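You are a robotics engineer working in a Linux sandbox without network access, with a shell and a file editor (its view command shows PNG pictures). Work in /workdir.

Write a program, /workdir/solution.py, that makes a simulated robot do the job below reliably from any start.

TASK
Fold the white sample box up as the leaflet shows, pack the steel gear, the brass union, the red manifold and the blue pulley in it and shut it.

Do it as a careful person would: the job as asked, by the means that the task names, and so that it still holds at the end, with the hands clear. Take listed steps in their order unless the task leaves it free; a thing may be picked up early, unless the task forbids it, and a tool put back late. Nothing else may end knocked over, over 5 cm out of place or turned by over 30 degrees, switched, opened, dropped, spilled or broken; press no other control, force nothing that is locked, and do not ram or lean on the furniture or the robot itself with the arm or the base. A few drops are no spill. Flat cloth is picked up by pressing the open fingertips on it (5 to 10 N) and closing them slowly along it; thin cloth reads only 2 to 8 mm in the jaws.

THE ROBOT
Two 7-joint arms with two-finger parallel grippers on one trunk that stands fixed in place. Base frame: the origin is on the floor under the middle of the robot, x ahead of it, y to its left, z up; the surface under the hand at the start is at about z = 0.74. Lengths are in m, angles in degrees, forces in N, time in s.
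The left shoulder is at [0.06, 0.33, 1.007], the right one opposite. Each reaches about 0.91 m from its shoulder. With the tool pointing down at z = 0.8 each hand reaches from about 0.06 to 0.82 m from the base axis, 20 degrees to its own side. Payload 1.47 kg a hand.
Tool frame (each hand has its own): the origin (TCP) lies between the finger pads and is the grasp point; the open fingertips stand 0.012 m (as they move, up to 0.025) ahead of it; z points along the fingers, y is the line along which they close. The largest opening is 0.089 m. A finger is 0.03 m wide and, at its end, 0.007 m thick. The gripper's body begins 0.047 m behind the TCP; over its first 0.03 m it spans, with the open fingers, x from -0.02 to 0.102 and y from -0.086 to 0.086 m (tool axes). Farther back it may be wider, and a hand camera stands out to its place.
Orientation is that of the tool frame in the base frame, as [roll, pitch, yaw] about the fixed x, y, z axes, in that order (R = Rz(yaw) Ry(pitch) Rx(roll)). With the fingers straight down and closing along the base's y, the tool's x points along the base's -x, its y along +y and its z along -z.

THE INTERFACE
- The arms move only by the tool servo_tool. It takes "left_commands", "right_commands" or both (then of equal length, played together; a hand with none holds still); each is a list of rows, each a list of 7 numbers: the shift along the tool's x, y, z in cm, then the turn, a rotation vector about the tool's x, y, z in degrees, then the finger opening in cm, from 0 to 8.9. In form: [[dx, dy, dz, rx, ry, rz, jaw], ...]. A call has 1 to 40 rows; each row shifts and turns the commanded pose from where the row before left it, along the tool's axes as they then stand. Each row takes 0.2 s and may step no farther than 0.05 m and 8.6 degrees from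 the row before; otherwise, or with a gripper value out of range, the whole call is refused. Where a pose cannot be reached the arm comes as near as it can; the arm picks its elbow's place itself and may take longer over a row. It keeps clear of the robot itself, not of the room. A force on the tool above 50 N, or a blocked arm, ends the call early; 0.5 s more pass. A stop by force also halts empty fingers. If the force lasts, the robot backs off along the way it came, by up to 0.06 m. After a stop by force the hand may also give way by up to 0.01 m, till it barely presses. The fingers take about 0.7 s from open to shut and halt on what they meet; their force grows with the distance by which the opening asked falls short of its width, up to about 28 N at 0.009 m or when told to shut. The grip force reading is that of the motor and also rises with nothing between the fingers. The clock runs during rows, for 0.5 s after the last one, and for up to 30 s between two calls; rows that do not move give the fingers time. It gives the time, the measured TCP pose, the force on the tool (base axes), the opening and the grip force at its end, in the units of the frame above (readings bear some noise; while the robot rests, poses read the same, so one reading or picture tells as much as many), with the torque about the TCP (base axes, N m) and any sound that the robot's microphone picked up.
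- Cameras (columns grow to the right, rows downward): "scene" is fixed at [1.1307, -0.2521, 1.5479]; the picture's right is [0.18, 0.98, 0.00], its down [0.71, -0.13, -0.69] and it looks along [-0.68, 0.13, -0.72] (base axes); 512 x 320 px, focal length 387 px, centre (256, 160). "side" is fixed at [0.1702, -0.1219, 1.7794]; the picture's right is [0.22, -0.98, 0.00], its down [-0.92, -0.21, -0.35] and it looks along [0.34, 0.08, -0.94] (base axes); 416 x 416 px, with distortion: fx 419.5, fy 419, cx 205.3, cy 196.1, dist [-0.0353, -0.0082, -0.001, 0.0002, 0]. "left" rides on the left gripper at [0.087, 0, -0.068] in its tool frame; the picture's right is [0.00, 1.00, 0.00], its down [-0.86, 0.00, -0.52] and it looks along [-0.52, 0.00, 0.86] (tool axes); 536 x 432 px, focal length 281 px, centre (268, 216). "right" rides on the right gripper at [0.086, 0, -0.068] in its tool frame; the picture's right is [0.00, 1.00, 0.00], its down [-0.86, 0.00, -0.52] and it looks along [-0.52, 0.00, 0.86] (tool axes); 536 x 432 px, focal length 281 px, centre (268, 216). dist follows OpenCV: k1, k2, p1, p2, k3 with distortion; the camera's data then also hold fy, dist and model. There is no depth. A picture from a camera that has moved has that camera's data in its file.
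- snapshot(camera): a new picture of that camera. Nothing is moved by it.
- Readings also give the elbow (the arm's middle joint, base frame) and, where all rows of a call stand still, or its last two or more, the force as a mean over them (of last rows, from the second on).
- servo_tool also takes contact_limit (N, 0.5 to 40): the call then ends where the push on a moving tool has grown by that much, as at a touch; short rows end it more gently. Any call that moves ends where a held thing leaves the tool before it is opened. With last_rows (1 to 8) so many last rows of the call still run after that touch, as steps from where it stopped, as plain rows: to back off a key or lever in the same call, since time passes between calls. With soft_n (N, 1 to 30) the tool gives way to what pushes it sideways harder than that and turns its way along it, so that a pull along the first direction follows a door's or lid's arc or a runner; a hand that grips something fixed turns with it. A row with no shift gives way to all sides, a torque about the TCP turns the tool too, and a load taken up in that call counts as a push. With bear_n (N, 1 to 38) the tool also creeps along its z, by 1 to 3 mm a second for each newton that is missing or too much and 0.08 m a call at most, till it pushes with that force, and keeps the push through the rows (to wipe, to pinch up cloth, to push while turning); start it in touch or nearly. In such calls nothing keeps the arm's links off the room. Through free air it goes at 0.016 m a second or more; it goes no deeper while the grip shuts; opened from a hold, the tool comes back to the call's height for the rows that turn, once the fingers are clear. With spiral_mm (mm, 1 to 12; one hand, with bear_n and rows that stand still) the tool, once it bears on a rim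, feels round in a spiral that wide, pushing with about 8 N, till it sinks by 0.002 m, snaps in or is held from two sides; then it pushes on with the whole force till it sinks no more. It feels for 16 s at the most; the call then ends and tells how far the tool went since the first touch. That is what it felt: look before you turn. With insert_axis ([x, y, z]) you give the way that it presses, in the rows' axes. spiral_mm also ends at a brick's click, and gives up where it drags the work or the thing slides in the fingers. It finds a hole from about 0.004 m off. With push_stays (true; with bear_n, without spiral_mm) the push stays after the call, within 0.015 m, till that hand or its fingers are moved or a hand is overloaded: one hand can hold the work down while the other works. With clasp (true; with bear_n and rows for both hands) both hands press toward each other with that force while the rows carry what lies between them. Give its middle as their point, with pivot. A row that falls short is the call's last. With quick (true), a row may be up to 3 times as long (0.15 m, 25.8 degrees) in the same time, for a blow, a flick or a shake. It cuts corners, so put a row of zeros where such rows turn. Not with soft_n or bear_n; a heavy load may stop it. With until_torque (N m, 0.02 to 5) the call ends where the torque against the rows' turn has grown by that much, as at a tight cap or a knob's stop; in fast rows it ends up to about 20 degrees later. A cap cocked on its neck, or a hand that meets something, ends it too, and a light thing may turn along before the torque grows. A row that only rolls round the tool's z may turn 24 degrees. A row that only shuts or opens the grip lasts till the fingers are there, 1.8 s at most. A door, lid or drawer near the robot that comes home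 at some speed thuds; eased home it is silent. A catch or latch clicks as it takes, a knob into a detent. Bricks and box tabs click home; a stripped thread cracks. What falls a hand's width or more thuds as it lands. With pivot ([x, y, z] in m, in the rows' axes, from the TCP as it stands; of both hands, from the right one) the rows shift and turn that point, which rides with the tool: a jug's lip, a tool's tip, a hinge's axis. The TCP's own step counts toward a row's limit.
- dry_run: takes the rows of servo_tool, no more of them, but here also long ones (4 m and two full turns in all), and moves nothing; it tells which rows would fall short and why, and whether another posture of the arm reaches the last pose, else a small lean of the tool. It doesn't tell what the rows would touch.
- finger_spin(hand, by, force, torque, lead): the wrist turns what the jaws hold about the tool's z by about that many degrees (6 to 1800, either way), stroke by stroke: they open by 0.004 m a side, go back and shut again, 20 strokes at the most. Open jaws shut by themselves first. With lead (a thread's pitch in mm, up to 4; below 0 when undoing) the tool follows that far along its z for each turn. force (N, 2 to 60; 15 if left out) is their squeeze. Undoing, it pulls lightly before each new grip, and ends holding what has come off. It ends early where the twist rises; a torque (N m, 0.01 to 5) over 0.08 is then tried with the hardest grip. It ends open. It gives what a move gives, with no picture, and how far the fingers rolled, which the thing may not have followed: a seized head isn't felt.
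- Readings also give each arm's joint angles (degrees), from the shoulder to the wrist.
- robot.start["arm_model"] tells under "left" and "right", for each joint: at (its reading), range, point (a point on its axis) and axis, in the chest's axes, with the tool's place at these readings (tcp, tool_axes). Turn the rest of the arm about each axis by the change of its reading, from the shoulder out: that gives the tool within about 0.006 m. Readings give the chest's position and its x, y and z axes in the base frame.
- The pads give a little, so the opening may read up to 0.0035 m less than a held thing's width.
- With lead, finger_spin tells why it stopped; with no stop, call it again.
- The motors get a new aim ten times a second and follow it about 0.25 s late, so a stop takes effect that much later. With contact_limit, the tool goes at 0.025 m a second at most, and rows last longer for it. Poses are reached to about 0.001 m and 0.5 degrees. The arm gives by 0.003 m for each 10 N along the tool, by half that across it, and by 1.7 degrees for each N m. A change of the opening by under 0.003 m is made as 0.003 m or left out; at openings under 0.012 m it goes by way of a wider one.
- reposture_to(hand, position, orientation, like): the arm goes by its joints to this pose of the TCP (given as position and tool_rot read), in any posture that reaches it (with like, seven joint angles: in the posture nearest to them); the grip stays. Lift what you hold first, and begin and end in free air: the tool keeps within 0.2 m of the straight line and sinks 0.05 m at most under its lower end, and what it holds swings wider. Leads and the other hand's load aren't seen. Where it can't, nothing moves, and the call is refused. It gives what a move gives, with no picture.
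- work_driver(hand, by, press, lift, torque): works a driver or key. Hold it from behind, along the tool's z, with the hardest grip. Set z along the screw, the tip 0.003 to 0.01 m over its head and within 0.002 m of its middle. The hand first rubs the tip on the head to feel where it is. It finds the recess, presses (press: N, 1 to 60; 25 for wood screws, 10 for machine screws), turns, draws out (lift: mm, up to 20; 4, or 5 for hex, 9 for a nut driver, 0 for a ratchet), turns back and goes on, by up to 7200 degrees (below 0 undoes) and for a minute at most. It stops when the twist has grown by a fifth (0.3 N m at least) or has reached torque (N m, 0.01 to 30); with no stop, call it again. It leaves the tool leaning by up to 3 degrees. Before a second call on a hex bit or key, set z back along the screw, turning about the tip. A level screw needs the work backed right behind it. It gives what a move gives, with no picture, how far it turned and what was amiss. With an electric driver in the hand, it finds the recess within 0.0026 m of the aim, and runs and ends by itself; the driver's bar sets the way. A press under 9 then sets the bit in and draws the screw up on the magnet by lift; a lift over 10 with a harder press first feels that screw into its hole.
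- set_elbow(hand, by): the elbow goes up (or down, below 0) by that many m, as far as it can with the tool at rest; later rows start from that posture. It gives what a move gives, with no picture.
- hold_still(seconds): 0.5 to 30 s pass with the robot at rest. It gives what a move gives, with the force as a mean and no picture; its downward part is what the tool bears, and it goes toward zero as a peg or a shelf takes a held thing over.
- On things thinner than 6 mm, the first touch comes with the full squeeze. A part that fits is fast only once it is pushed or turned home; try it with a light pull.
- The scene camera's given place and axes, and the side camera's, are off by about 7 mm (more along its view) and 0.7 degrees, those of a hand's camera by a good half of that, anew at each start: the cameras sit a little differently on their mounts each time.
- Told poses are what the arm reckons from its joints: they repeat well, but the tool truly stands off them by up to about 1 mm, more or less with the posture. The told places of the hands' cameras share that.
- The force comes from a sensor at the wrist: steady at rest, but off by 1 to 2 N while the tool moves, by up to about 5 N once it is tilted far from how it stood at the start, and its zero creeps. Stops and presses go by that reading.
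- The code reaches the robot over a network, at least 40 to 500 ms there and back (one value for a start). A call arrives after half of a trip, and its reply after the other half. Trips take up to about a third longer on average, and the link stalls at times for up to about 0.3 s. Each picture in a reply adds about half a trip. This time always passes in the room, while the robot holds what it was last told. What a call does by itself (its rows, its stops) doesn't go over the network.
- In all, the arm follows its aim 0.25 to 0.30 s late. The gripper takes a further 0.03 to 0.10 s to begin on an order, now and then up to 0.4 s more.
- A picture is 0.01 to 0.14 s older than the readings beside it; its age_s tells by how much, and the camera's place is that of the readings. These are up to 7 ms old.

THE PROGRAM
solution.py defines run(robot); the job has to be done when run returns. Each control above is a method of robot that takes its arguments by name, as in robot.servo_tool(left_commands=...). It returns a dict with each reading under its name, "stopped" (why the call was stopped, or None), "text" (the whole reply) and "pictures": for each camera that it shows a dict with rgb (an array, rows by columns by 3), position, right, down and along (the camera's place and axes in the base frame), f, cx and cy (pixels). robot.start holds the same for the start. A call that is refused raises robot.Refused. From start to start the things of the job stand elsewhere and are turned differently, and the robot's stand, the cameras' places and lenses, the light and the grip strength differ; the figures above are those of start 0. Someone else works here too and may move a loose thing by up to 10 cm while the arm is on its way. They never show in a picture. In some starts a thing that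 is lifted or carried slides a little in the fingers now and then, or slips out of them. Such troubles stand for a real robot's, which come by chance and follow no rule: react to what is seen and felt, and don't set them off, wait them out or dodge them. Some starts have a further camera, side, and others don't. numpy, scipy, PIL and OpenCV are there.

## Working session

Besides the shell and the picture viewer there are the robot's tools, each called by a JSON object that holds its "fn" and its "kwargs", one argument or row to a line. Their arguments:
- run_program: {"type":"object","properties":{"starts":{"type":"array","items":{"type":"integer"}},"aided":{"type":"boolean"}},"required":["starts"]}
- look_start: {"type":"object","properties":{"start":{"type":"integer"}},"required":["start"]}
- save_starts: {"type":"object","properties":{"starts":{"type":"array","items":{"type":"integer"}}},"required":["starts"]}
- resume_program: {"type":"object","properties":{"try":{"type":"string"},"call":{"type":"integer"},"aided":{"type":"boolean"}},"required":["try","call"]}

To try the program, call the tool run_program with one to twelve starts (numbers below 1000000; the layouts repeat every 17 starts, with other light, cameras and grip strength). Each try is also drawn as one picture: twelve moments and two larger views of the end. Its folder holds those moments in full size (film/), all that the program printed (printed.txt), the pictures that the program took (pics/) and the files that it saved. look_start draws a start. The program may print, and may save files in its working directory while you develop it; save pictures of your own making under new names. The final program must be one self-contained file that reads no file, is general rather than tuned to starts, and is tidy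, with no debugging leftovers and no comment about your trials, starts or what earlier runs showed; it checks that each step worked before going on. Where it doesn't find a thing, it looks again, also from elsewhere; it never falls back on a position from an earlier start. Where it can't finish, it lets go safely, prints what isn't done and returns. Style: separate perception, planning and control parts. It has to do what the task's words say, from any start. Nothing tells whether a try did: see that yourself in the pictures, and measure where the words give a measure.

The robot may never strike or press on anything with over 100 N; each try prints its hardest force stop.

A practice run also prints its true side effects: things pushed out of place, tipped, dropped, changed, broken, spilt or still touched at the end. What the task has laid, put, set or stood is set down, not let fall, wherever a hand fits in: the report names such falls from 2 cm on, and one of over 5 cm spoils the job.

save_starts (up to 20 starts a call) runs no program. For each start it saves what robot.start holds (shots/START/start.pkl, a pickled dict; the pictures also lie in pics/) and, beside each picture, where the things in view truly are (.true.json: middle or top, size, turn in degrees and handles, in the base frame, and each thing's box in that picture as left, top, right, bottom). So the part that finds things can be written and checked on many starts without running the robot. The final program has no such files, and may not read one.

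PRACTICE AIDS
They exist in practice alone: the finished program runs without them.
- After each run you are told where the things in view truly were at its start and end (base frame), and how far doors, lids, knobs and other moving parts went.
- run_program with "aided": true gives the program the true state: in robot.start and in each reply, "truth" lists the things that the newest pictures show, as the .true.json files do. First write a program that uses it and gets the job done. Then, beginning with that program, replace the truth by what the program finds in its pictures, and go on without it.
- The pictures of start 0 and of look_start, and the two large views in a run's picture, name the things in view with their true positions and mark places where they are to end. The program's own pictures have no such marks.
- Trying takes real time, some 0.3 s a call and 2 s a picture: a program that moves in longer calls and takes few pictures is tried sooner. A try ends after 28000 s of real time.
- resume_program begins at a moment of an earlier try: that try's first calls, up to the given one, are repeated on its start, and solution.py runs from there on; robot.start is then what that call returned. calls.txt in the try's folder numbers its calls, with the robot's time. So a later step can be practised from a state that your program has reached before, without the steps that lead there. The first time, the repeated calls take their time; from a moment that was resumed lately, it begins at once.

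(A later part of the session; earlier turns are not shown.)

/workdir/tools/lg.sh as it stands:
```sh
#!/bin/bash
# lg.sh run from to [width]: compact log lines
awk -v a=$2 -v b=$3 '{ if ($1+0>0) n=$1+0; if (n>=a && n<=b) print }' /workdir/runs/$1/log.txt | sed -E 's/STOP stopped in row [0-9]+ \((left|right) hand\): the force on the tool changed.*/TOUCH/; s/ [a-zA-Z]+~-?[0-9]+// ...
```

```bash
cd /workdir; tools/lg.sh 044_start5 1 100 200 | sed -E 's/ (NBE|fBE|WT|IW|FW)=-?[0-9]+//g'; grep -o "^[0-9]* [0-9]* [a-z_<]* .*|r [^|]*" runs/044_start5/log.txt | tail -8 | cut -c1-170
```

```text
1 336 travel<hover  |l [-0.4 149.6 120.1] F[-0.2 -0.5 -0.3] w50 |r [146.5 -211.8 120.0] F[-0.4 -0.4 -0.3] w0 | 482 40 -1.0 NS=97 fFE=-39 
2 338 travel<hover  |l [-0.6 39.4 100.3] F[-0.1 -0.2 -0.4] w50 |r [147.0 -101.6 100.4] F[-0.5 -0.0 0.0] w0 | 482 40 -1.0 NS=97 NFE=-45 fS=94 fFE=-39 
   agreement 0.82
5 340 hold<sweep_ears  |l [-0.8 39.5 16.2] F[0.3 -0.4 -0.3] w50 | 482 40 -1.0 NS=97 NFE=-45 fS=94 fFE=-39 
6 342 touch<hold_down  |l [-0.6 39.4 8.6] F[-0.5 -0.2 0.6] w50 | 482 40 -1.0 NS=97 NFE=-45 fS=94 fFE=-39 TOUCH
7 344 hold_down<hold  |l [-2.2 39.7 7.7] F[-1.8 -1.1 29.7] w53 | 482 40 -1.0 NS=97 NFE=-45 fS=94 fFE=-39 
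8 347 hold_down<hold  |l [-2.3 39.7 7.7] F[-0.3 -1.4 29.1] w53 | 482 40 -1.0 NS=97 NFE=-45 fS=94 fFE=-39 
9 348 travel<sweep_ears  |r [147.0 -99.2 96.3] F[-0.4 0.2 0.4] w0 | 482 40 -1.0 NS=97 NFE=-45 fS=94 fFE=-39 
10 349 sweep_ears<repeat  |r [147.2 -99.2 16.4] F[-0.5 -0.1 0.0] w0 | 482 40 -1.0 NS=97 fS=94 fFE=-39 
11 353 sweep_ears<repeat  |r [81.0 -136.4 17.3] F[1.0 -1.9 1.1] w0 | 482 40 -1.0 NS=97 NFE=-45 fS=93 fFE=33 
12 357 sweep_ears<repeat  |r [66.4 -54.8 16.6] F[-0.9 0.1 -0.5] w0 | 482 40 -1.0 NS=97 NFE=-45 fS=87 fFE=166 
13 360 sweep_ears<repeat  |r [57.8 -118.5 17.1] F[-0.5 0.1 0.2] w0 | 482 40 -1.0 NS=97 NFE=-45 fS=86 fFE=87 
14 361 sweep_ears<repeat  |r [57.6 -118.4 96.0] F[-0.5 0.3 -0.3] w0 | 482 40 -1.0 NS=97 NFE=-45 fS=86 fFE=87 
15 363 travel<sweep_ears  |r [-147.0 -99.4 97.0] F[-0.2 0.2 -0.1] w0 | 482 40 -1.0 NS=97 NFE=-45 fS=86 fFE=87 
16 364 sweep_ears<repeat  |r [-146.4 -99.4 17.0] F[-0.5 0.4 -0.2] w0 | 482 40 -1.0 NS=97 NFE=-45 fS=86 fFE=87 
17 368 sweep_ears<repeat  |r [-91.7 -142.5 16.8] F[-1.8 -0.4 0.4] w0 | 482 40 -1.0 NS=97 NFE=16 fS=86 fFE=87 TOUCH
18 370 sweep_ears<repeat  |r [-146.6 -97.9 15.6] F[-0.6 -0.2 0.2] w0 | 482 40 -1.0 NS=96 fS=86 fFE=87 
## turning the front ears in: an ear catches on the wall
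19 371 withdraw<withdraw  |r [-146.5 -98.0 130.2] F[-0.2 0.2 -0.1] w0 | 482 40 -1.0 NS=96 fS=86 fFE=87 
20 373 let_go<withdraw  |l [-7.9 39.9 68.0] F[0.0 -0.3 -0.3] w49 | 478 43 -1.0 NS=96 fS=86 fFE=87 STOP stopped in row 4 (left hand): the held thing left the tool; the commanded pose is
21 374 let_go<withdraw  |l [1.5 36.7 129.6] F[0.0 -0.4 -0.4] w49 | 478 43 -1.0 NS=96 fS=86 fFE=87 
22 378 travel<views_from  |l [3.9 320.1 216.7] F[-0.2 -0.1 -0.2] w0 |r [4.4 -146.4 217.2] F[-0.4 0.4 -0.3] w0 | 478 43 -1.0 fS=86 fFE=87 
   agreement 0.95
## look 478 42 -1.3 err -0.0 -1.2 -0.3 fS 87/86 fBE -38/~-39 fFE 85/87 NS 97/~96 NBE -44/~-45 NFE -0/-0
25 382 reposture<travel  |r [4.9 -146.0 216.7] F[-0.4 0.3 -0.2] w0 | 478 43 -1.0 fS=86 fFE=87 
26 384 travel<hover  |l [-0.0 149.1 119.0] F[0.1 0.1 -0.7] w50 |r [-147.0 -211.6 120.0] F[-0.9 -0.0 -0.1] w0 o119 s18 | 478 43 -1.0 NS=96 
27 385 reposture<travel  |r [-146.8 -211.4 120.1] F[-0.6 0.1 -0.1] w0 o116 s17 | 478 43 -1.0 NS=96 
28 386 travel<hover  |l [-1.6 39.6 99.3] F[-0.2 -0.1 -0.3] w50 |r [-146.6 -100.9 100.1] F[-0.4 0.2 -0.2] w0 | 478 43 -1.0 NS=96 fS=86 fFE=87 
   agreement 0.92
31 388 hold<sweep_ears  |l [-1.6 39.6 14.5] F[0.5 0.0 -0.3] w50 | 478 43 -1.0 NS=96 fS=86 fFE=87 
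32 389 touch<hold_down  |l [-1.1 40.0 8.6] F[-0.5 -0.1 0.8] w50 | 478 43 -1.0 NS=96 fS=86 fFE=87 TOUCH
33 391 hold_down<hold  |l [-2.1 39.7 7.3] F[-0.6 -1.3 29.1] w53 | 478 43 -1.0 NS=96 fS=86 fFE=87 
34 393 travel<ease_side  |r [-60.7 -54.9 96.2] F[-0.4 0.1 0.1] w0 | 478 43 -1.0 NS=96 fS=86 fFE=87 
35 397 ease_side<sweep_ears  |r [-58.4 -55.9 96.3] F[-0.4 -0.0 0.0] w0 | 477 42 -2.0 NS=83 fS=86 fFE=87 
36 398 travel<sweep_ears  |r [-143.9 -100.1 95.9] F[-0.1 0.1 0.1] w0 | 477 42 -2.0 NS=83 fS=86 fFE=87 
37 399 sweep_ears<repeat  |r [-144.6 -99.3 17.0] F[-0.2 -0.0 -0.2] w0 | 477 42 -2.0 NS=83 fS=86 fFE=87 
38 403 sweep_ears<repeat  |r [-77.5 -135.3 16.4] F[-1.0 -0.6 0.1] w0 | 477 42 -2.0 NS=91 NFE=40 fS=86 fFE=87 
39 407 sweep_ears<repeat  |r [-64.6 -54.3 16.3] F[0.1 -0.1 0.0] w0 | 477 42 -2.0 NS=89 NFE=164 fS=86 fFE=87 
40 410 sweep_ears<repeat  |r [-55.7 -117.5 16.0] F[0.3 0.4 0.1] w0 | 477 42 -2.0 NS=89 NFE=87 fS=86 fFE=87 
41 411 sweep_ears<repeat  |r [-55.3 -117.4 96.2] F[-0.2 -0.2 -0.1] w0 | 477 42 -2.0 NS=89 NFE=87 fS=86 fFE=87 
42 413 let_go<sweep_ears  |l [-10.0 41.3 74.8] F[0.1 0.0 -0.3] w49 | 474 44 -2.0 NS=89 NFE=87 fS=86 fFE=87 STOP stopped in row 4 (left hand): the held thing left the tool; the commande
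43 414 let_go<sweep_ears  |l [-0.5 38.3 106.9] F[0.1 -0.3 -0.7] w49 | 474 44 -2.0 NS=89 NFE=87 fS=86 fFE=87 
44 415 part_hands<sweep_ears  |l [-2.2 148.8 126.9] F[0.3 0.2 -0.6] w49 |r [-50.7 -228.9 115.9] F[-0.0 0.5 0.0] w0 | 474 44 -2.0 NFE=87 
45 419 travel<views_from  |l [-0.5 321.0 217.3] F[0.0 -0.3 -0.3] w0 |r [5.6 -144.2 217.3] F[-0.1 0.3 -0.2] w0 | 474 44 -2.0 NFE=87 fS=86 fFE=87 
   agreement 0.94
## look 474 43 -1.8 err 0.1 -0.9 0.2 fS 87/86 fBE -39/~-39 fFE 85/87 NS 89/~89 NBE -44/~-45 NFE 86/87
48 422 travel<hover  |l [145.6 210.2 119.4] F[-0.5 -0.9 -0.3] w0 |r [0.7 -150.9 119.9] F[-0.2 0.1 -0.2] w51 | 474 44 -2.0 NS=89 NFE=87 fS=86 fFE=87 
49 423 reposture<travel  |r [1.2 -150.9 119.5] F[-0.2 -0.1 -0.2] w51 | 474 44 -2.0 NS=89 NFE=87 fS=86 fFE=87 
50 425 travel<hover  |l [145.7 100.3 100.2] F[0.0 -0.3 -0.4] w0 |r [0.4 -41.2 99.8] F[-0.4 0.2 -0.5] w51 o2 s19 | 474 44 -2.0 NS=89 NFE=87 fS=86 fFE=87 
   agreement 0.81
53 427 hold<sweep_ears  |r [1.4 -40.9 15.9] F[-0.3 0.2 -0.2] w51 o10 s8 | 474 44 -2.0 NS=89 NFE=87 fS=86 fFE=87 
54 428 touch<hold_down  |r [-0.3 -41.0 8.7] F[-0.8 -0.3 0.5] w51 o11 s7 | 475 44 -2.0 NS=89 NFE=87 fS=86 fFE=87 TOUCH
55 430 hold_down<hold  |r [-1.4 -40.7 7.8] F[-0.2 1.9 27.2] w53 o10 s7 | 475 44 -2.0 NS=89 NFE=87 fS=86 fFE=87 
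56 432 hold_down<hold  |r [-1.6 -40.6 7.7] F[-0.7 0.7 27.8] w53 o12 s7 | 475 44 -2.0 NS=89 NFE=87 fS=86 fFE=87 
57 433 travel<sweep_ears  |l [144.7 97.3 96.8] F[0.1 -0.2 -0.3] w0 | 475 44 -2.0 NS=89 NFE=87 fS=86 fFE=87 
58 434 sweep_ears<repeat  |l [144.3 97.0 16.2] F[0.1 0.0 -0.1] w0 | 475 44 -2.0 NS=89 NFE=87 fS=86 fFE=87 
59 439 sweep_ears<repeat  |l [77.5 133.5 16.5] F[0.6 0.3 -0.3] w0 | 475 44 -2.0 NS=89 NFE=87 fS=91 fFE=87 
60 442 sweep_ears<repeat  |l [59.1 55.7 16.8] F[-0.4 0.1 -0.4] w0 | 475 44 -2.0 NS=89 NFE=87 fS=87 fFE=87 
61 445 sweep_ears<repeat  |l [58.7 119.8 17.0] F[0.0 -0.2 0.1] w0 | 475 44 -2.0 NS=89 NFE=87 fS=86 fFE=87 
62 447 sweep_ears<repeat  |l [58.9 120.3 96.0] F[-0.4 -0.1 -0.1] w0 | 475 44 -2.0 NS=89 NFE=87 fS=86 fFE=87 
63 449 travel<sweep_ears  |l [-148.0 96.0 96.1] F[0.1 -0.1 -0.4] w0 | 475 44 -2.0 NS=89 NFE=87 fS=86 fFE=87 
64 450 sweep_ears<repeat  |l [-148.5 95.5 15.9] F[-0.2 0.2 0.2] w0 | 475 44 -2.0 NS=89 NFE=87 fS=86 fFE=87 
65 455 sweep_ears<repeat  |l [-81.7 132.5 15.6] F[-0.3 0.8 0.0] w0 | 475 44 -2.0 NS=91 NFE=87 fS=86 fFE=87 
66 458 sweep_ears<repeat  |l [-62.6 55.3 16.5] F[0.5 0.4 0.1] w0 | 475 44 -2.0 NS=88 NFE=87 fS=86 fFE=87 
67 461 sweep_ears<repeat  |l [-62.0 118.5 16.1] F[0.0 -0.1 -0.2] w0 | 475 44 -2.0 NS=88 NFE=87 fS=86 fFE=87 
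68 462 sweep_ears<repeat  |l [-62.2 118.9 96.1] F[0.0 0.0 0.1] w0 | 475 44 -2.0 NS=88 NFE=87 fS=86 fFE=87 
69 464 let_go<sweep_ears  |r [-6.7 -43.7 74.2] F[-0.5 -0.2 -0.1] w49 o-2 s19 | 472 42 -2.0 NS=88 NFE=87 fS=86 fFE=87 STOP stopped in row 4 (right hand): the held thing left the tool; the
70 465 let_go<sweep_ears  |r [0.5 -38.0 107.5] F[-0.2 -0.0 -0.2] w49 | 472 42 -2.0 NS=88 NFE=87 fS=86 fFE=87 
71 466 part_hands<sweep_ears  |l [-59.5 230.9 115.9] F[-0.2 -0.2 -0.1] w0 |r [0.5 -147.7 127.3] F[-0.5 -0.0 -0.2] w49 | 472 42 -2.0 NFE=87 fFE=87 
72 468 travel<views_from  |l [-42.0 256.6 144.7] F[-0.2 -0.3 0.6] w0 |r [2.0 -139.9 165.6] F[-0.3 0.2 -0.5] w0 | 472 42 -2.0 NFE=87 fFE=87 STOP stopped in row 3 (right hand): the arm was blocke
## look 474 43 -1.8 err 2.1 1.1 0.2 fS 87/~86 fBE -39/~83 fFE 85/87 NS 89/~88 NBE -44/84 NFE 86/87
## rs.values()])
                          ^^^^^^^^^^^^^^^^^^^^^^^^^^^^^^^^^^^^^^^^^^^^^^^^^^^^^^^^
  File "solution.py", line 1859, in wrapped
    try: return old(self,*a,**k)
                ~~~^^^^^^^^^^^^^
  File "solution.py", line 1535, in look_at_box
    views = self.views_from(box.frame, left=(aside, 0.41, height, 90), right=(aside, -0.23, height, -90))
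  File "solution.py", line 1494, in views_from
    self.arms.travel(goals, rest=3, leeway=0.1)
    ~~~~~~~~~~~~~~~~^^^^^^^^^^^^^^^^^^^^^^^^^^^
  File "solution.py", line 1030, in travel
    self.move(routes, step=0.02 if self.carrying else 0.04, rest=rest)
    ~~~~~~~~~^^^^^^^^^^^^^^^^^^^^^^^^^^^^^^^^^^^^^^^^^^^^^^^^^^^^^^^^^
  File "solution.py", line 1008, in move
    raise Trouble(stop)
<run_path>.Trouble: stopped in row 3 (right hand): the arm was blocked (forearm on something outside); the commanded pose is now the measured one

## t 468 calls 72 real 201 NFE=87 fFE=87
53 427 hold<sweep_ears  |r [1.4 -40.9 15.9] F[-0.3 0.2 -0.2] w51 o10 s8 
54 428 touch<hold_down  |r [-0.3 -41.0 8.7] F[-0.8 -0.3 0.5] w51 o11 s7 
55 430 hold_down<hold  |r [-1.4 -40.7 7.8] F[-0.2 1.9 27.2] w53 o10 s7 
56 432 hold_down<hold  |r [-1.6 -40.6 7.7] F[-0.7 0.7 27.8] w53 o12 s7 
69 464 let_go<sweep_ears  |r [-6.7 -43.7 74.2] F[-0.5 -0.2 -0.1] w49 o-2 s19 
70 465 let_go<sweep_ears  |r [0.5 -38.0 107.5] F[-0.2 -0.0 -0.2] w49 o-1 s22 
71 466 part_hands<sweep_ears  |l [-59.5 230.9 115.9] F[-0.2 -0.2 -0.1] w0 o0 s35 |r [0.5 -147.7 127.3] F[-0.5 -0.0 -0.2] w49 o-31 s45 
72 468 travel<views_from  |l [-42.0 256.6 144.7] F[-0.2 -0.3 0.6] w0 o0 s40 |r [2.0 -139.9 165.6] F[-0.3 0.2 -0.5] w0 o-41 s48 
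```

View /workdir/runs/044_start5/film.png

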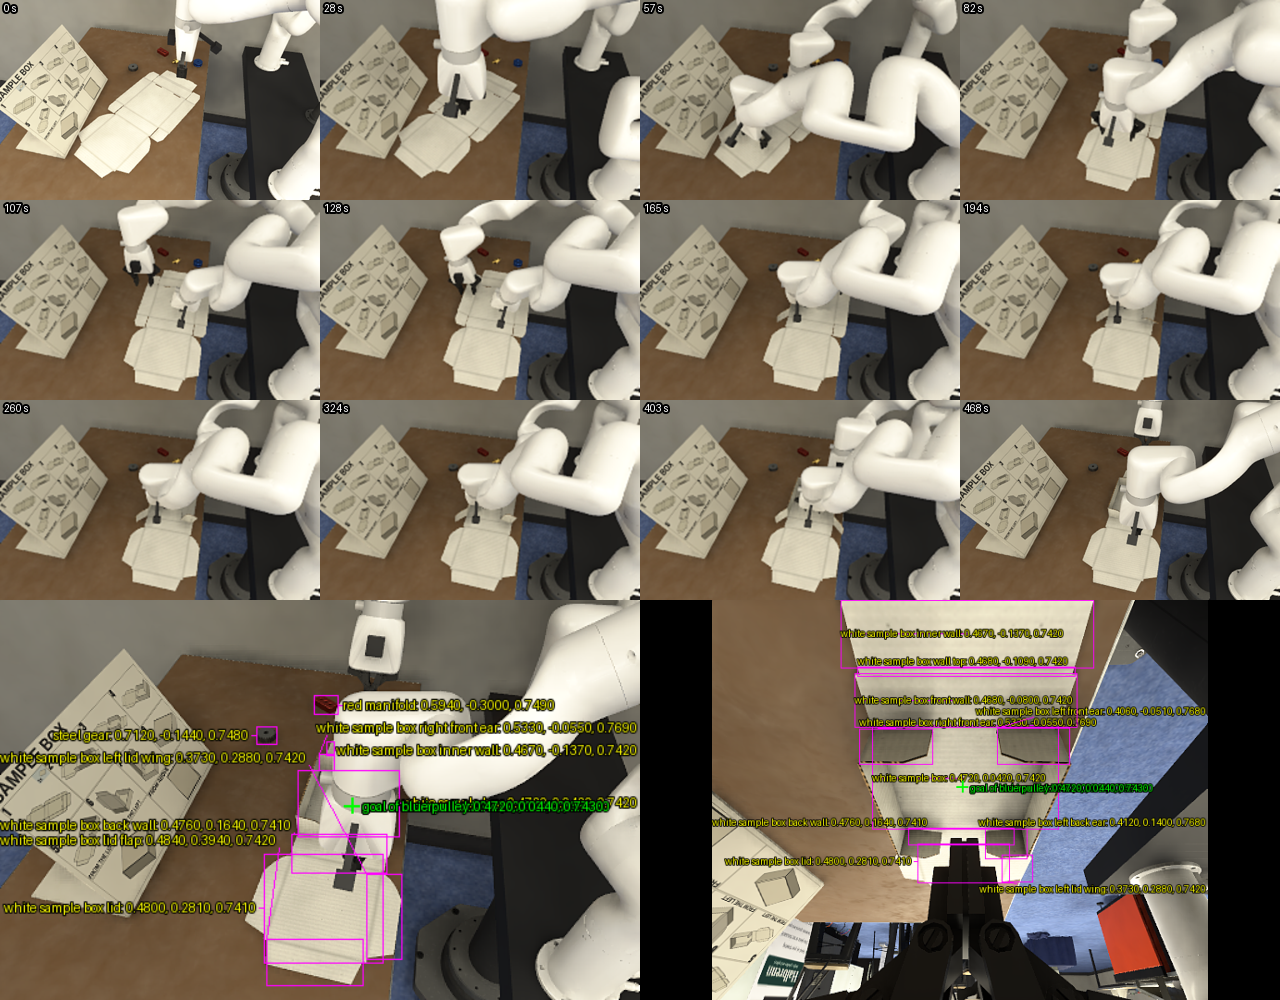

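```bash
cd /workdir && wc -l src/*.py && cat src/0_geometry.py src/2_planning.py
```

```text
  270 src/0_geometry.py
  353 src/1_perception.py
  294 src/2_planning.py
  542 src/3_control.py
  355 src/4_job.py
 1814 total
"""Folds the sample box as its leaflet shows, packs the four parts and shuts it.

The file has five parts: geometry (frames, the hand and the box's cutting
pattern), perception, planning, control, and the job that ties them together.
Lengths are in metres, angles in degrees and forces in newtons.
"""
import re
from collections import namedtuple

import cv2
import numpy as np
from scipy.spatial.transform import Rotation


class Trouble(Exception):
    """A step did not go as planned."""


# =============================================================================
# Geometry
# =============================================================================

X, Y, Z = np.eye(3)
HANDS = ('left', 'right')
OWN_SIDE = {'left': 1, 'right': -1}
TABLE_HEIGHT = 0.74
WIDEST = 0.089
CAMERA_ON_TOOL = np.array([0.087, 0.0, -0.068])

Pose = namedtuple('Pose', 'p R jaw')
# How a hand is held: its orientation, its opening and the point that does the
# work, given in tool axes from the middle of the fingertips.
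Stance = namedtuple('Stance', 'R jaw at', defaults=(0.0, (0.0, 0.0, 0.0)))


def vec(*values):
    return np.array(values, float)


def sin(angle):
    return np.sin(np.radians(angle))


def cos(angle):
    return np.cos(np.radians(angle))


def bearing(v):
    return np.degrees(np.arctan2(v[1], v[0]))


def limited(v, most):
    """The vector, shortened to that length if it is longer."""
    return v * min(1, most / (np.linalg.norm(v) + 1e-12))


def level(angle):
    """The level unit vector with that bearing."""
    return vec(cos(angle), sin(angle), 0)


def turn(axis, angle):
    """The rotation about a unit axis."""
    return cv2.Rodrigues(np.asarray(axis, float) * np.radians(angle))[0]


def turn_between(R0, R1):
    """The rotation vector from R0 to R1, in R0's axes and in degrees."""
    return Rotation.from_matrix(R0.T @ R1).as_rotvec(degrees=True)


def tool(heading, toward=0.0, tilt=0.0):
    """Fingers down, the camera on the side `heading`, the wrist leaning `toward` by `tilt`."""
    return turn(level(toward + 90), tilt) @ turn(Z, heading) @ turn(X, 180)


def heading_and_lean(R):
    """Undoes `tool`: the heading, and the lean as a level vector toward the wrist, in degrees."""
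    toward = bearing(-R[:, 2])
    tilt = np.degrees(np.arccos(np.clip(-R[2, 2], -1, 1)))
    return bearing(turn(level(toward + 90), -tilt) @ R[:, 0]), tilt * level(toward)


def nearest(angle, to):
    """The same direction as `angle`, within half a turn of `to`."""
    return to + (angle - to + 180) % 360 - 180


def pad(heading, outward, tilt, jaw):
    """The stance in which the outer finger's pad works on a panel, leaning outward."""
    R = tool(heading, bearing(outward), tilt)
    return Stance(R, jaw, (0.0, np.sign(R[:, 1] @ outward) * jaw / 2, 0.0))


def raised(pose, height):
    return pose._replace(p=pose.p + Z * height)


def tip_depth(jaw):
    """How far the fingertips stand ahead of the TCP at that opening."""
    return np.sqrt(0.055 ** 2 - (jaw / 2 - 0.009) ** 2) - 0.0299


def finger_blocks(jaw):
    """Blocks (lowest corner, highest corner) round both fingers, in tool axes."""
    tip, half = tip_depth(jaw), jaw / 2
    blocks = []
    for inner, outer, ahead, behind in ((0, 0.009, 0, 0.02), (0, 0.013, 0.02, 0.04),
                                        (0, 0.028, 0.04, 0.05), (-half, 0.041, 0.05, 0.075)):
        for side in (1, -1):
            low, high = sorted((side * (half + inner), side * (half + outer)))
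            blocks.append((vec(-0.016, low, tip - behind), vec(0.016, high, tip - ahead)))
    return blocks


def hand_blocks(jaw):
    """The fingers, the gripper's body, its motor, the camera and the wrist."""
    return finger_blocks(jaw) + [
        (vec(-0.022, -0.052, -0.150), vec(0.038, 0.052, -0.045)),
        (vec(-0.056, -0.025, -0.125), vec(-0.022, 0.025, -0.080)),
        (vec(0.038, -0.022, -0.100), vec(0.102, 0.022, -0.060)),
        (vec(-0.050, -0.050, -0.300), vec(0.050, 0.050, -0.150))]


def corners(low, high):
    return np.array([(x, y, z) for x in (low[0], high[0]) for y in (low[1], high[1])
                     for z in (low[2], high[2])])


class Frame:
    """A level frame on the table top."""

    def __init__(self, x, y, yaw, z=TABLE_HEIGHT):
        self.origin, self.yaw, self.R = vec(x, y, z), yaw, turn(Z, yaw)

    def moved(self, dx=0.0, dy=0.0, dyaw=0.0):
        x, y, z = self.origin
        return Frame(x + dx, y + dy, self.yaw + dyaw, z)

    def is_near(self, other, distance, angle):
        return np.linalg.norm(self.origin - other.origin) < distance and abs(self.yaw - other.yaw) < angle

    def point(self, local):
        return self.origin + np.asarray(local, float) @ self.R.T

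    def local(self, point):
        return (np.asarray(point, float) - self.origin) @ self.R

    def pose(self, local, stance):
        """The TCP pose that puts the stance's working point on a point of this frame."""
        R = self.R @ stance.R
        return Pose(self.point(local) - R @ (stance.at + Z * tip_depth(stance.jaw)), R, stance.jaw)


# The cutting pattern lies in the box's frame: the origin is under the middle of
# the bottom, y runs toward the lid and x toward the side far from the robot.
CARD = 0.003
Panel = namedtuple('Panel', 'parent hinge outward length outline')
SIDES = {1: 'far', -1: 'near'}
ENDS = {1: 'back', -1: 'front'}


def cutting_pattern():
    """Every panel by name, parents first. A panel folds up about its hinge."""
    panels = {}

    def add(name, parent, outward, hinge_at, length, outline):
        hinge = outward * hinge_at + Z * CARD / 2
        panels[name] = Panel(parent, hinge, outward, length, np.array(outline, float))

    def both_ways(*half):
        return list(half) + [(-x, y) for x, y in reversed(half)]

    add('bottom', None, Y, 0.0, 0.0, both_ways((0.0915, -0.0965), (0.0915, 0.0967)))
    add('front wall', 'bottom', -Y, 0.0965, 0.0511, both_ways((0.0925, -0.0965), (0.0925, -0.1476)))
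    add('wall top', 'front wall', -Y, 0.1476, 0.0067, both_ways((0.0885, -0.1476), (0.0885, -0.1543)))
    add('inner wall', 'wall top', -Y, 0.1543, 0.0487, both_ways(
        (0.0888, -0.1543), (0.086, -0.2028), (0.067, -0.2028), (0.067, -0.2058), (0.034, -0.2058),
        (0.034, -0.2028)))
    add('back wall', 'bottom', Y, 0.0967, 0.0507, both_ways((0.091, 0.0967), (0.091, 0.1474)))
    add('lid', 'back wall', Y, 0.1474, 0.183, both_ways((0.0875, 0.1474), (0.0875, 0.3304)))
    add('flap', 'lid', Y, 0.3304, 0.044, both_ways((0.0825, 0.3304), (0.0705, 0.3743)))
    side = vec((0.0915, -0.0932), (0.1425, -0.0932), (0.1425, 0.0932), (0.0915, 0.0932))
    ear = vec((0.0945, 0.0932), (0.1405, 0.0932), (0.1405, 0.133), (0.1305, 0.1525), (0.0945, 0.1525))
    wing = vec((0.0875, 0.1545), (0.097, 0.157), (0.1128, 0.171), (0.1215, 0.185), (0.13, 0.202),
               (0.13, 0.308), (0.0875, 0.3248))
    for sx, which in SIDES.items():
        add(f'{which} side', 'bottom', sx * X, 0.0915, 0.051, side * (sx, 1))
        add(f'{which} wing', 'lid', sx * X, 0.087, 0.043, wing * (sx, 1))
        for sy, end in ENDS.items():
            add(f'{which} {end} ear', f'{which} side', sy * Y, 0.0932, 0.059, ear * (sx, sy))
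    return panels


PANELS = cutting_pattern()


def along_outline(outline, spacing):
    """Points along a closed outline, and the outward normal at each, in space."""
    following = np.roll(outline, -1, axis=0)
    sense = np.sign(np.sum(outline[:, 0] * following[:, 1] - outline[:, 1] * following[:, 0]))
    points, normals = [], []
    for a, b in zip(outline, following):
        length = np.linalg.norm(b - a)
        count = int(round(length / spacing))
        for k in range(count):
            points.append((*(a + (b - a) * (k + 0.5) / count), 0.0))
            normals.append(sense * vec(b[1] - a[1], a[0] - b[0], 0) / length)
    return np.array(points), np.array(normals)


RIMS = {name: along_outline(panel.outline, 0.006) for name, panel in PANELS.items()}


# Once its tabs are home, the front wall holds all of these panels square.
LOCKED = dict.fromkeys(('front wall', 'wall top', 'inner wall', 'far side', 'near side', 'far front ear',
                        'near front ear'), 90.0)


class Box:
    """Where the box lies and how far each panel is folded."""

    def __init__(self, frame, angles=None):
        self.frame = frame
        self.angles = dict(dict.fromkeys(PANELS, 0.0), **(angles or {}))

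    def placed(self, frame):
        return Box(frame, self.angles)

    def folded(self, angles):
        return Box(self.frame, dict(self.angles, **angles))

    def is_locked(self):
        return LOCKED.items() <= self.angles.items()

    def placements(self):
        """For each panel the rotation and shift from the cutting pattern to the base frame."""
        found = {None: (self.frame.R, self.frame.origin)}
        for name, panel in PANELS.items():
            R, shift = found[panel.parent]
            fold = turn((panel.outward[1], -panel.outward[0], 0), self.angles[name])
            found[name] = (R @ fold, shift + R @ (panel.hinge - fold @ panel.hinge))
        del found[None]
        return found

    def rim(self):
        """Points along the edges of all panels, in the base frame."""
        return np.vstack([(RIMS[name][0] + Z * CARD / 2) @ R.T + shift
                          for name, (R, shift) in self.placements().items()])


def upright(radius, *heights):
    return np.array([level(a) * radius + Z * z for a in range(0, 360, 20) for z in heights])


def lying(radius, length, sides, height):
    return np.array([(x, radius * cos(a), height + radius * sin(a))
                     for a in np.arange(sides) * 360 / sides for x in (-length / 2, length / 2)])


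# Each part as it lies: length, width and height, whether it is round, the convex
# pieces that show its colour, and its place in the box.
Kind = namedtuple('Kind', 'size is_round pieces place')
KINDS = {
    'steel gear': Kind(vec(0.047, 0.047, 0.016), True, [upright(0.0225, 0.013, 0.016)], (0.036, 0.033)),
    'brass union': Kind(vec(0.052, 0.025, 0.022), False,
                        [lying(0.0125, 0.025, 6, 0.011), lying(0.006, 0.052, 12, 0.011)], (-0.036, -0.035)),
    'red manifold': Kind(vec(0.060, 0.030, 0.018), False,
                         [corners((-0.03, -0.015, 0), (0.03, 0.015, 0.018))], (0.036, -0.035)),
    'blue pulley': Kind(vec(0.045, 0.045, 0.018), True, [upright(0.0225, 0, 0.018)], (-0.036, 0.033))}


# =============================================================================
# Planning
# =============================================================================

class Chain:
    """One arm's joints, to foresee what it can reach and where its elbow will go."""

    def __init__(self, hand, model, chest):
        self.side = OWN_SIDE[hand]
        self.start, self.limits = np.array(model['at']), np.array(model['range'])
        self.points, self.tcp = model['point'] + chest, model['tcp'] + chest
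        self.axes = model['axis'] / np.linalg.norm(model['axis'], axis=1, keepdims=True)
        self.R = Rotation.from_matrix(np.transpose(model['tool_axes'])).as_matrix()
        self.shoulder = self.points[0]

    def forward(self, joints):
        """Each joint's point and axis, and the TCP's position and orientation."""
        R, shift, points, axes = np.eye(3), np.zeros(3), [], []
        for point, axis, change in zip(self.points, self.axes, joints - self.start):
            points.append(R @ point + shift)
            axes.append(R @ axis)
            R = R @ turn(axis, change)
            shift = points[-1] - R @ point
        return np.array(points), np.array(axes), R @ self.tcp + shift, R @ self.R

    def jacobian(self, joints):
        points, axes, p, R = self.forward(joints)
        return np.vstack([np.cross(axes, p - points).T, axes.T]), p, R

    def step(self, joints, pose):
        """The least joint motion toward a pose, which is what the servo makes."""
        jacobian, p, R = self.jacobian(joints)
        error = np.concatenate([pose.p - p, cv2.Rodrigues(pose.R @ R.T)[0][:, 0]])
        return joints + np.degrees(jacobian.T @ np.linalg.solve(jacobian @ jacobian.T + 1e-4 * np.eye(6), error))

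    def swivels(self, joints):
        """The postures with the same tool pose, the elbow swung round in steps to either side."""
        pose = Pose(*self.forward(joints)[2:], 0.0)
        idle = np.linalg.svd(self.jacobian(joints)[0])[2][-1]
        found = [joints]
        for way in (idle, -idle):
            posture, elbow, count = joints, self.elbow(joints), 0
            for _ in range(70):
                onward = np.linalg.svd(self.jacobian(posture)[0])[2][-1]
                way = onward * np.sign(onward @ way)
                posture = self.step(posture + 4 * way, pose)
                if count == 8 or self.slack(posture) < min(3, self.slack(joints)):
                    break
                if np.linalg.norm(self.elbow(posture) - elbow) > 0.025:
                    found.append(posture)
                    elbow, count = self.elbow(posture), count + 1
        return found

    def elbow(self, joints):
        return self.forward(joints)[0][3]

    def outermost(self, joints):
        """How far the elbow and the bulge of the forearm stand out to the arm's own side."""
        points, axes, _, _ = self.forward(joints)
        elbow, wrist = self.side * points[[3, 4], 1]
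        return max(max(elbow, (elbow + wrist) / 2) + 0.09 * abs(axes[3, 1]) + 0.05, wrist + 0.09)

    def follow(self, joints, poses):
        """The postures that the servo goes through along these poses."""
        postures = []
        for pose in poses:
            joints = self.step(joints, pose)
            postures.append(joints)
        return postures

    def slack(self, joints):
        """Degrees left to the nearest joint limit."""
        return min(np.min(joints - self.limits[:, 0]), np.min(self.limits[:, 1] - joints))

    def stretch(self, pose):
        """How much farther the wrist would have to go than it comfortably does."""
        return np.linalg.norm(pose.p - 0.247 * pose.R[:, 2] - self.shoulder) - 0.705

    def within_reach(self, pose):
        """The pose, drawn back toward the shoulder as far as need be."""
        back = level(bearing(self.shoulder - pose.p))
        poses = (pose._replace(p=pose.p + back * distance) for distance in np.arange(0, 0.5, 0.01))
        return next((nearer for nearer in poses if self.stretch(nearer) < 0), pose)

    def give(self, joints):
        """The matrix that turns a force on the hand into how far the hand gives way."""
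        levers = self.jacobian(joints)[0][:3]
        return 0.00108 * levers @ levers.T + 0.00023 * np.eye(3)

    def posture_for(self, joints, poses, bound):
        """The posture to begin these poses in: elbow high, within `bound` sideways, joints off their limits."""
        allowed = max(bound, self.outermost(joints))

        def cost(start):
            postures = [start] + self.follow(start, poses)
            spans = [self.outermost(posture) for posture in postures]
            beyond = max(max(spans) - allowed, max(spans[-3:]) - bound, 0)
            cramped = max(10 - min(self.slack(posture) for posture in postures), 0)
            return 10 * beyond + 0.01 * cramped - self.elbow(postures[-1])[2] - 0.02 * (start is joints)
        return min(self.swivels(joints), key=cost)

    def route(self, start, heading, goals):
        """Poses from `start` through the goals, turning the way round that the wrist can."""
        poses = []
        for goal in goals:
            lean = heading_and_lean(start.R)[1]
            goal_heading, goal_lean = heading_and_lean(goal.R)
            goal_heading = nearest(goal_heading, bearing(goal.p - self.shoulder))
            angle = abs(goal_heading - heading) + np.linalg.norm(goal_lean - lean)
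            count = int(max(np.linalg.norm(goal.p - start.p) / 0.035, angle / 7.5)) + 1
            for t in np.arange(1, count + 1) / count:
                leaning = lean + t * (goal_lean - lean)
                R = tool(heading + t * (goal_heading - heading), bearing(leaning), np.linalg.norm(leaning))
                poses.append(Pose(start.p + t * (goal.p - start.p), R, goal.jaw))
            start, heading = goal, goal_heading
        return poses

    def heading(self, joints):
        """The tool's heading, counted as far round as the wrist is wound."""
        _, _, p, R = self.forward(joints)
        return nearest(heading_and_lean(R)[0], bearing(p - self.shoulder) + self.side * joints[6])


# ----- Where to fold ----------------------------------------------------------

# How a panel is creased: which hand folds it with what heading, where along the
# hinge it pries and pushes, and where and how the other hand holds the box down.
Crease = namedtuple('Crease', 'folder heading pry_at push_at holder hold_at hold_stance')
CREASES = {'flap': Crease('left', 0, 0 * X, 0 * X, 'right', vec(0, 0.215, 0), Stance(tool(0, -90, 25))),
           'inner wall': Crease('right', 0, 0 * X, 0 * X, 'left', vec(0, 0.05, 0), Stance(tool(90, 90, 22)))}
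for _sign, _which in SIDES.items():
    CREASES[f'{_which} side'] = Crease('right', -90, 0.02 * Y, -0.03 * Y, 'left', vec(-0.03 * _sign, 0.03, 0),
                                       Stance(tool(90, 90 + 20 * _sign, 25)))
    CREASES[f'{_which} wing'] = Crease('left', 90, 0.25 * Y, 0.28 * Y, 'right', vec(-0.03 * _sign, 0.215, 0),
                                       Stance(tool(90 + 90 * _sign, -90 - 20 * _sign, 25)))


def rectangle(half_width, front, back):
    outline = vec((half_width, front), (half_width, back), (-half_width, back), (-half_width, front))
    return along_outline(outline, 0.01)[0]


def in_the_way(part, frame):
    """Whether the part lies where the blank or a fingertip goes when the box is folded there."""
    x, y, _ = frame.local(part.frame.origin)
    zones = ((0.175, -0.18), (0.1, -0.215), (0.03, -0.245))
    distance = min(np.hypot(max(abs(x) - half_width, 0), max(front - y, y - 0.42, 0)) for half_width, front in zones)
    return distance < np.linalg.norm(KINDS[part.name].size[:2]) / 2


def choose_spot(table, parts, chains, ground):
    """Where to fold: the bottom on the table, room before the leaflet, everything within reach.

    The near side had better not end flush with the table's edge, which would catch the prying finger.
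    """
    room, support = rectangle(0.19, -0.19, 0.39), rectangle(0.085, -0.2, 0.37)
    reaches = []
    for name, crease in CREASES.items():
        panel = PANELS[name]
        edge = panel.hinge + panel.outward * (panel.length + 0.01)
        reaches += [(crease.holder, crease.hold_at, crease.hold_stance),
                    (crease.folder, edge + crease.pry_at, pad(crease.heading, panel.outward, 8, 0.05))]

    def cost(frame):
        faults = (max(0.005 - table.room(frame.point(room)).min(), 0)
                  + max(0.012 - table.inside(frame.point(support)).min(), 0)
                  + max(max(chains[hand].stretch(frame.pose(*where)) for hand, *where in reaches), 0))
        x, y, _ = frame.origin
        is_flush = -0.012 < table.inside(frame.point((-0.1425, 0.02, 0))) < 0.026
        return (100 * faults + 0.03 * is_flush + 0.02 * sum(in_the_way(part, frame) for part in parts)
                + 2 * abs(x - 0.47) + 0.5 * abs(y - 0.03) + 0.003 * abs(frame.yaw))
    return min((Frame(x, y, yaw, ground) for x in np.arange(0.37, 0.56, 0.005)
                for y in np.arange(-0.02, 0.09, 0.02) for yaw in range(-15, 16, 5)), key=cost)


def slide_path(start, goal, count):
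    """Frames from one to the other, turning about the middle of the blank."""
    middle = vec(0, 0.085, 0)
    frames = []
    for t in np.arange(count + 1) / count:
        yaw = start.yaw + t * (goal.yaw - start.yaw)
        x, y, z = start.point(middle) + t * (goal.point(middle) - start.point(middle)) - turn(Z, yaw) @ middle
        frames.append(Frame(x, y, yaw, z))
    return frames


def beyond(start, goal):
    """Where to drag to so as to reach the goal, since the blank lags behind the fingers."""
    lag = np.clip(0.25 * (goal.origin - start.origin), -0.008, 0.008)
    return goal.moved(*lag[:2], np.clip(0.4 * (goal.yaw - start.yaw), -3, 3))


def swept(part, box, spot):
    """Whether the blank would push the part on its way to the spot."""
    gaps = [np.linalg.norm(box.placed(frame).rim()[:, :2] - part.frame.origin[:2], axis=1).min()
            for frame in slide_path(box.frame, spot, 12)]
    return min(gaps) < min(KINDS[part.name].size[0] / 2 + 0.008, gaps[0] - 0.004)


# ----- Grasps -----------------------------------------------------------------

# A grasp in the base frame, with the opening to come down with. A plain one can go straight into the box.
Grasp = namedtuple('Grasp', 'pose opening is_plain')
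TIP_HEIGHT = 0.004
HAND_HEIGHT = 0.085
GATE = -0.155  # how far before the box's middle a carried part has to be over its walls


def obstacles(table, box, parts):
    """Points on everything that the hand must not touch."""
    rim = box.rim()
    points = [table.tall_points, rim[rim[:, 2] > box.frame.origin[2] + 0.006]]
    for part in parts:
        (length, width, height), is_round = KINDS[part.name][:2]
        top = upright(width / 2, 0) if is_round else rectangle(length / 2, -width / 2, width / 2)
        points.append(part.frame.point(top + Z * (height - 0.005)))
    return np.vstack(points)


def clearance(pose, points, table):
    """How far the right hand stays from the points, and from a wall just beyond the table's end."""
    local = (points - pose.p) @ pose.R
    blocks = hand_blocks(pose.jaw)
    to_points = min(np.linalg.norm(np.maximum(np.maximum(low - local, local - high), 0), axis=1).min(initial=1)
                    for low, high in blocks)
    to_wall = min((corners(*block) @ pose.R[1]).min() for block in blocks) + pose.p[1] - table.ends['right'] + 0.01
    return min(to_points, to_wall)


def grasps_for(part, points, table, chain):
    """The ways for the right hand to take the part, the best first."""
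    length, width, height = KINDS[part.name].size
    if KINDS[part.name].is_round:
        ways = [(heading, width) for heading in range(-165, 181, 15)]
    else:
        ways = [(part.frame.yaw + angle, length if angle % 180 else width) for angle in (0, 90, 180, 270)]
    outward = bearing(part.frame.origin - chain.shoulder)
    rated = []
    for heading, jaw in ways:
        for tilt in (0, 15, -15, 30):
            R = tool(heading, heading + 180, tilt)
            tip = part.frame.origin + Z * (TIP_HEIGHT + 0.015 * sin(abs(tilt))) + level(heading) * 0.02 * sin(tilt)
            pose = Pose(tip - R[:, 2] * tip_depth(jaw), R, jaw)
            stretch = chain.stretch(pose._replace(p=pose.p + Z * HAND_HEIGHT))
            wound = abs(nearest(heading, outward) - outward)
            for margin in (0.026, 0.014):
                opening = min(jaw + margin, WIDEST)
                free = min(clearance(pose._replace(jaw=opening), points, table), 0.008)
                is_plain = jaw == width and abs(tilt) < 20
                cost = (400 * (0.008 - free) + 200 * max(stretch, -0.43 - stretch, 0) + 0.1 * max(wound - 140, 0)
                        + 0.002 * wound + 0.03 * abs(tilt) + 30 * (0.026 - margin) + 0.8 * (not is_plain))
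                rated.append((cost, Grasp(pose, opening, is_plain)))
    return [grasp for _, grasp in sorted(rated, key=lambda item: item[0])]


def choose_parking(part, grasp, others, points, table, chain, spot):
    """A free place within easy reach, out of the way of the folding: the shift that takes the part there."""
    def cost(shift):
        parked = part._replace(frame=part.frame.moved(*shift[:2]))
        place, pose = parked.frame.origin, grasp.pose._replace(p=grasp.pose.p + shift, jaw=grasp.opening)
        apart = min((np.linalg.norm(other.frame.origin - place) for other in others), default=1)
        reach = np.linalg.norm(place[:2] - chain.shoulder[:2])
        return (100 * max(0.01 - clearance(pose, points, table), 0) + 100 * max(chain.stretch(pose), 0)
                + 20 * max(0.1 - apart, 0) + 10 * max(0.07 - table.inside(place), 0)
                + 10 * max(0.12 - table.room(place), 0) + 10 * max(0.34 - reach, reach - 0.62, 0)
                + 10 * max(table.ends['right'] + 0.1 - place[1], 0)
                + 10 * in_the_way(parked, spot.moved(dy=-0.025)) + np.linalg.norm(shift))
    places = [vec(x, y, 0) for x in np.arange(0.3, 0.75, 0.025) for y in np.arange(-0.55, -0.15, 0.025)]
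    return min((place - part.frame.origin * (1, 1, 0) for place in places if table.inside(place) > 0.04), key=cost)


def carry_height(pose, box):
    """How high a part is carried at that place: just over the other parts, or over the box's walls."""
    return 0.068 if box.is_locked() and box.frame.local(pose.p)[1] > GATE else 0.033


def carry_way(lifted, goal, box):
    """From a lifted part to above its goal, staying low till just before the box."""
    over = raised(goal, carry_height(goal, box))
    if over.p[2] < lifted.p[2] + 0.02:
        return [raised(over, max(lifted.p[2] - over.p[2], 0))]
    gate = over._replace(p=over.p + box.frame.R[:, 1] * (GATE - box.frame.local(over.p)[1]))
    return [raised(gate, lifted.p[2] - gate.p[2]), gate, over]


def packing_pose(name, grasp, frame):
    """The pose that stands the grasped part on its place in the box."""
    swing = turn(Z, frame.yaw - heading_and_lean(grasp.pose.R)[0])
    R = swing @ grasp.pose.R
    tilt = np.degrees(np.arcsin(R[2, 0]))
    tip = frame.point((*KINDS[name].place, CARD)) + Z * (TIP_HEIGHT + 0.015 * sin(abs(tilt)))
    return Pose(tip + frame.R[:, 0] * 0.02 * sin(tilt) - R[:, 2] * tip_depth(grasp.pose.jaw), R, grasp.pose.jaw)
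```

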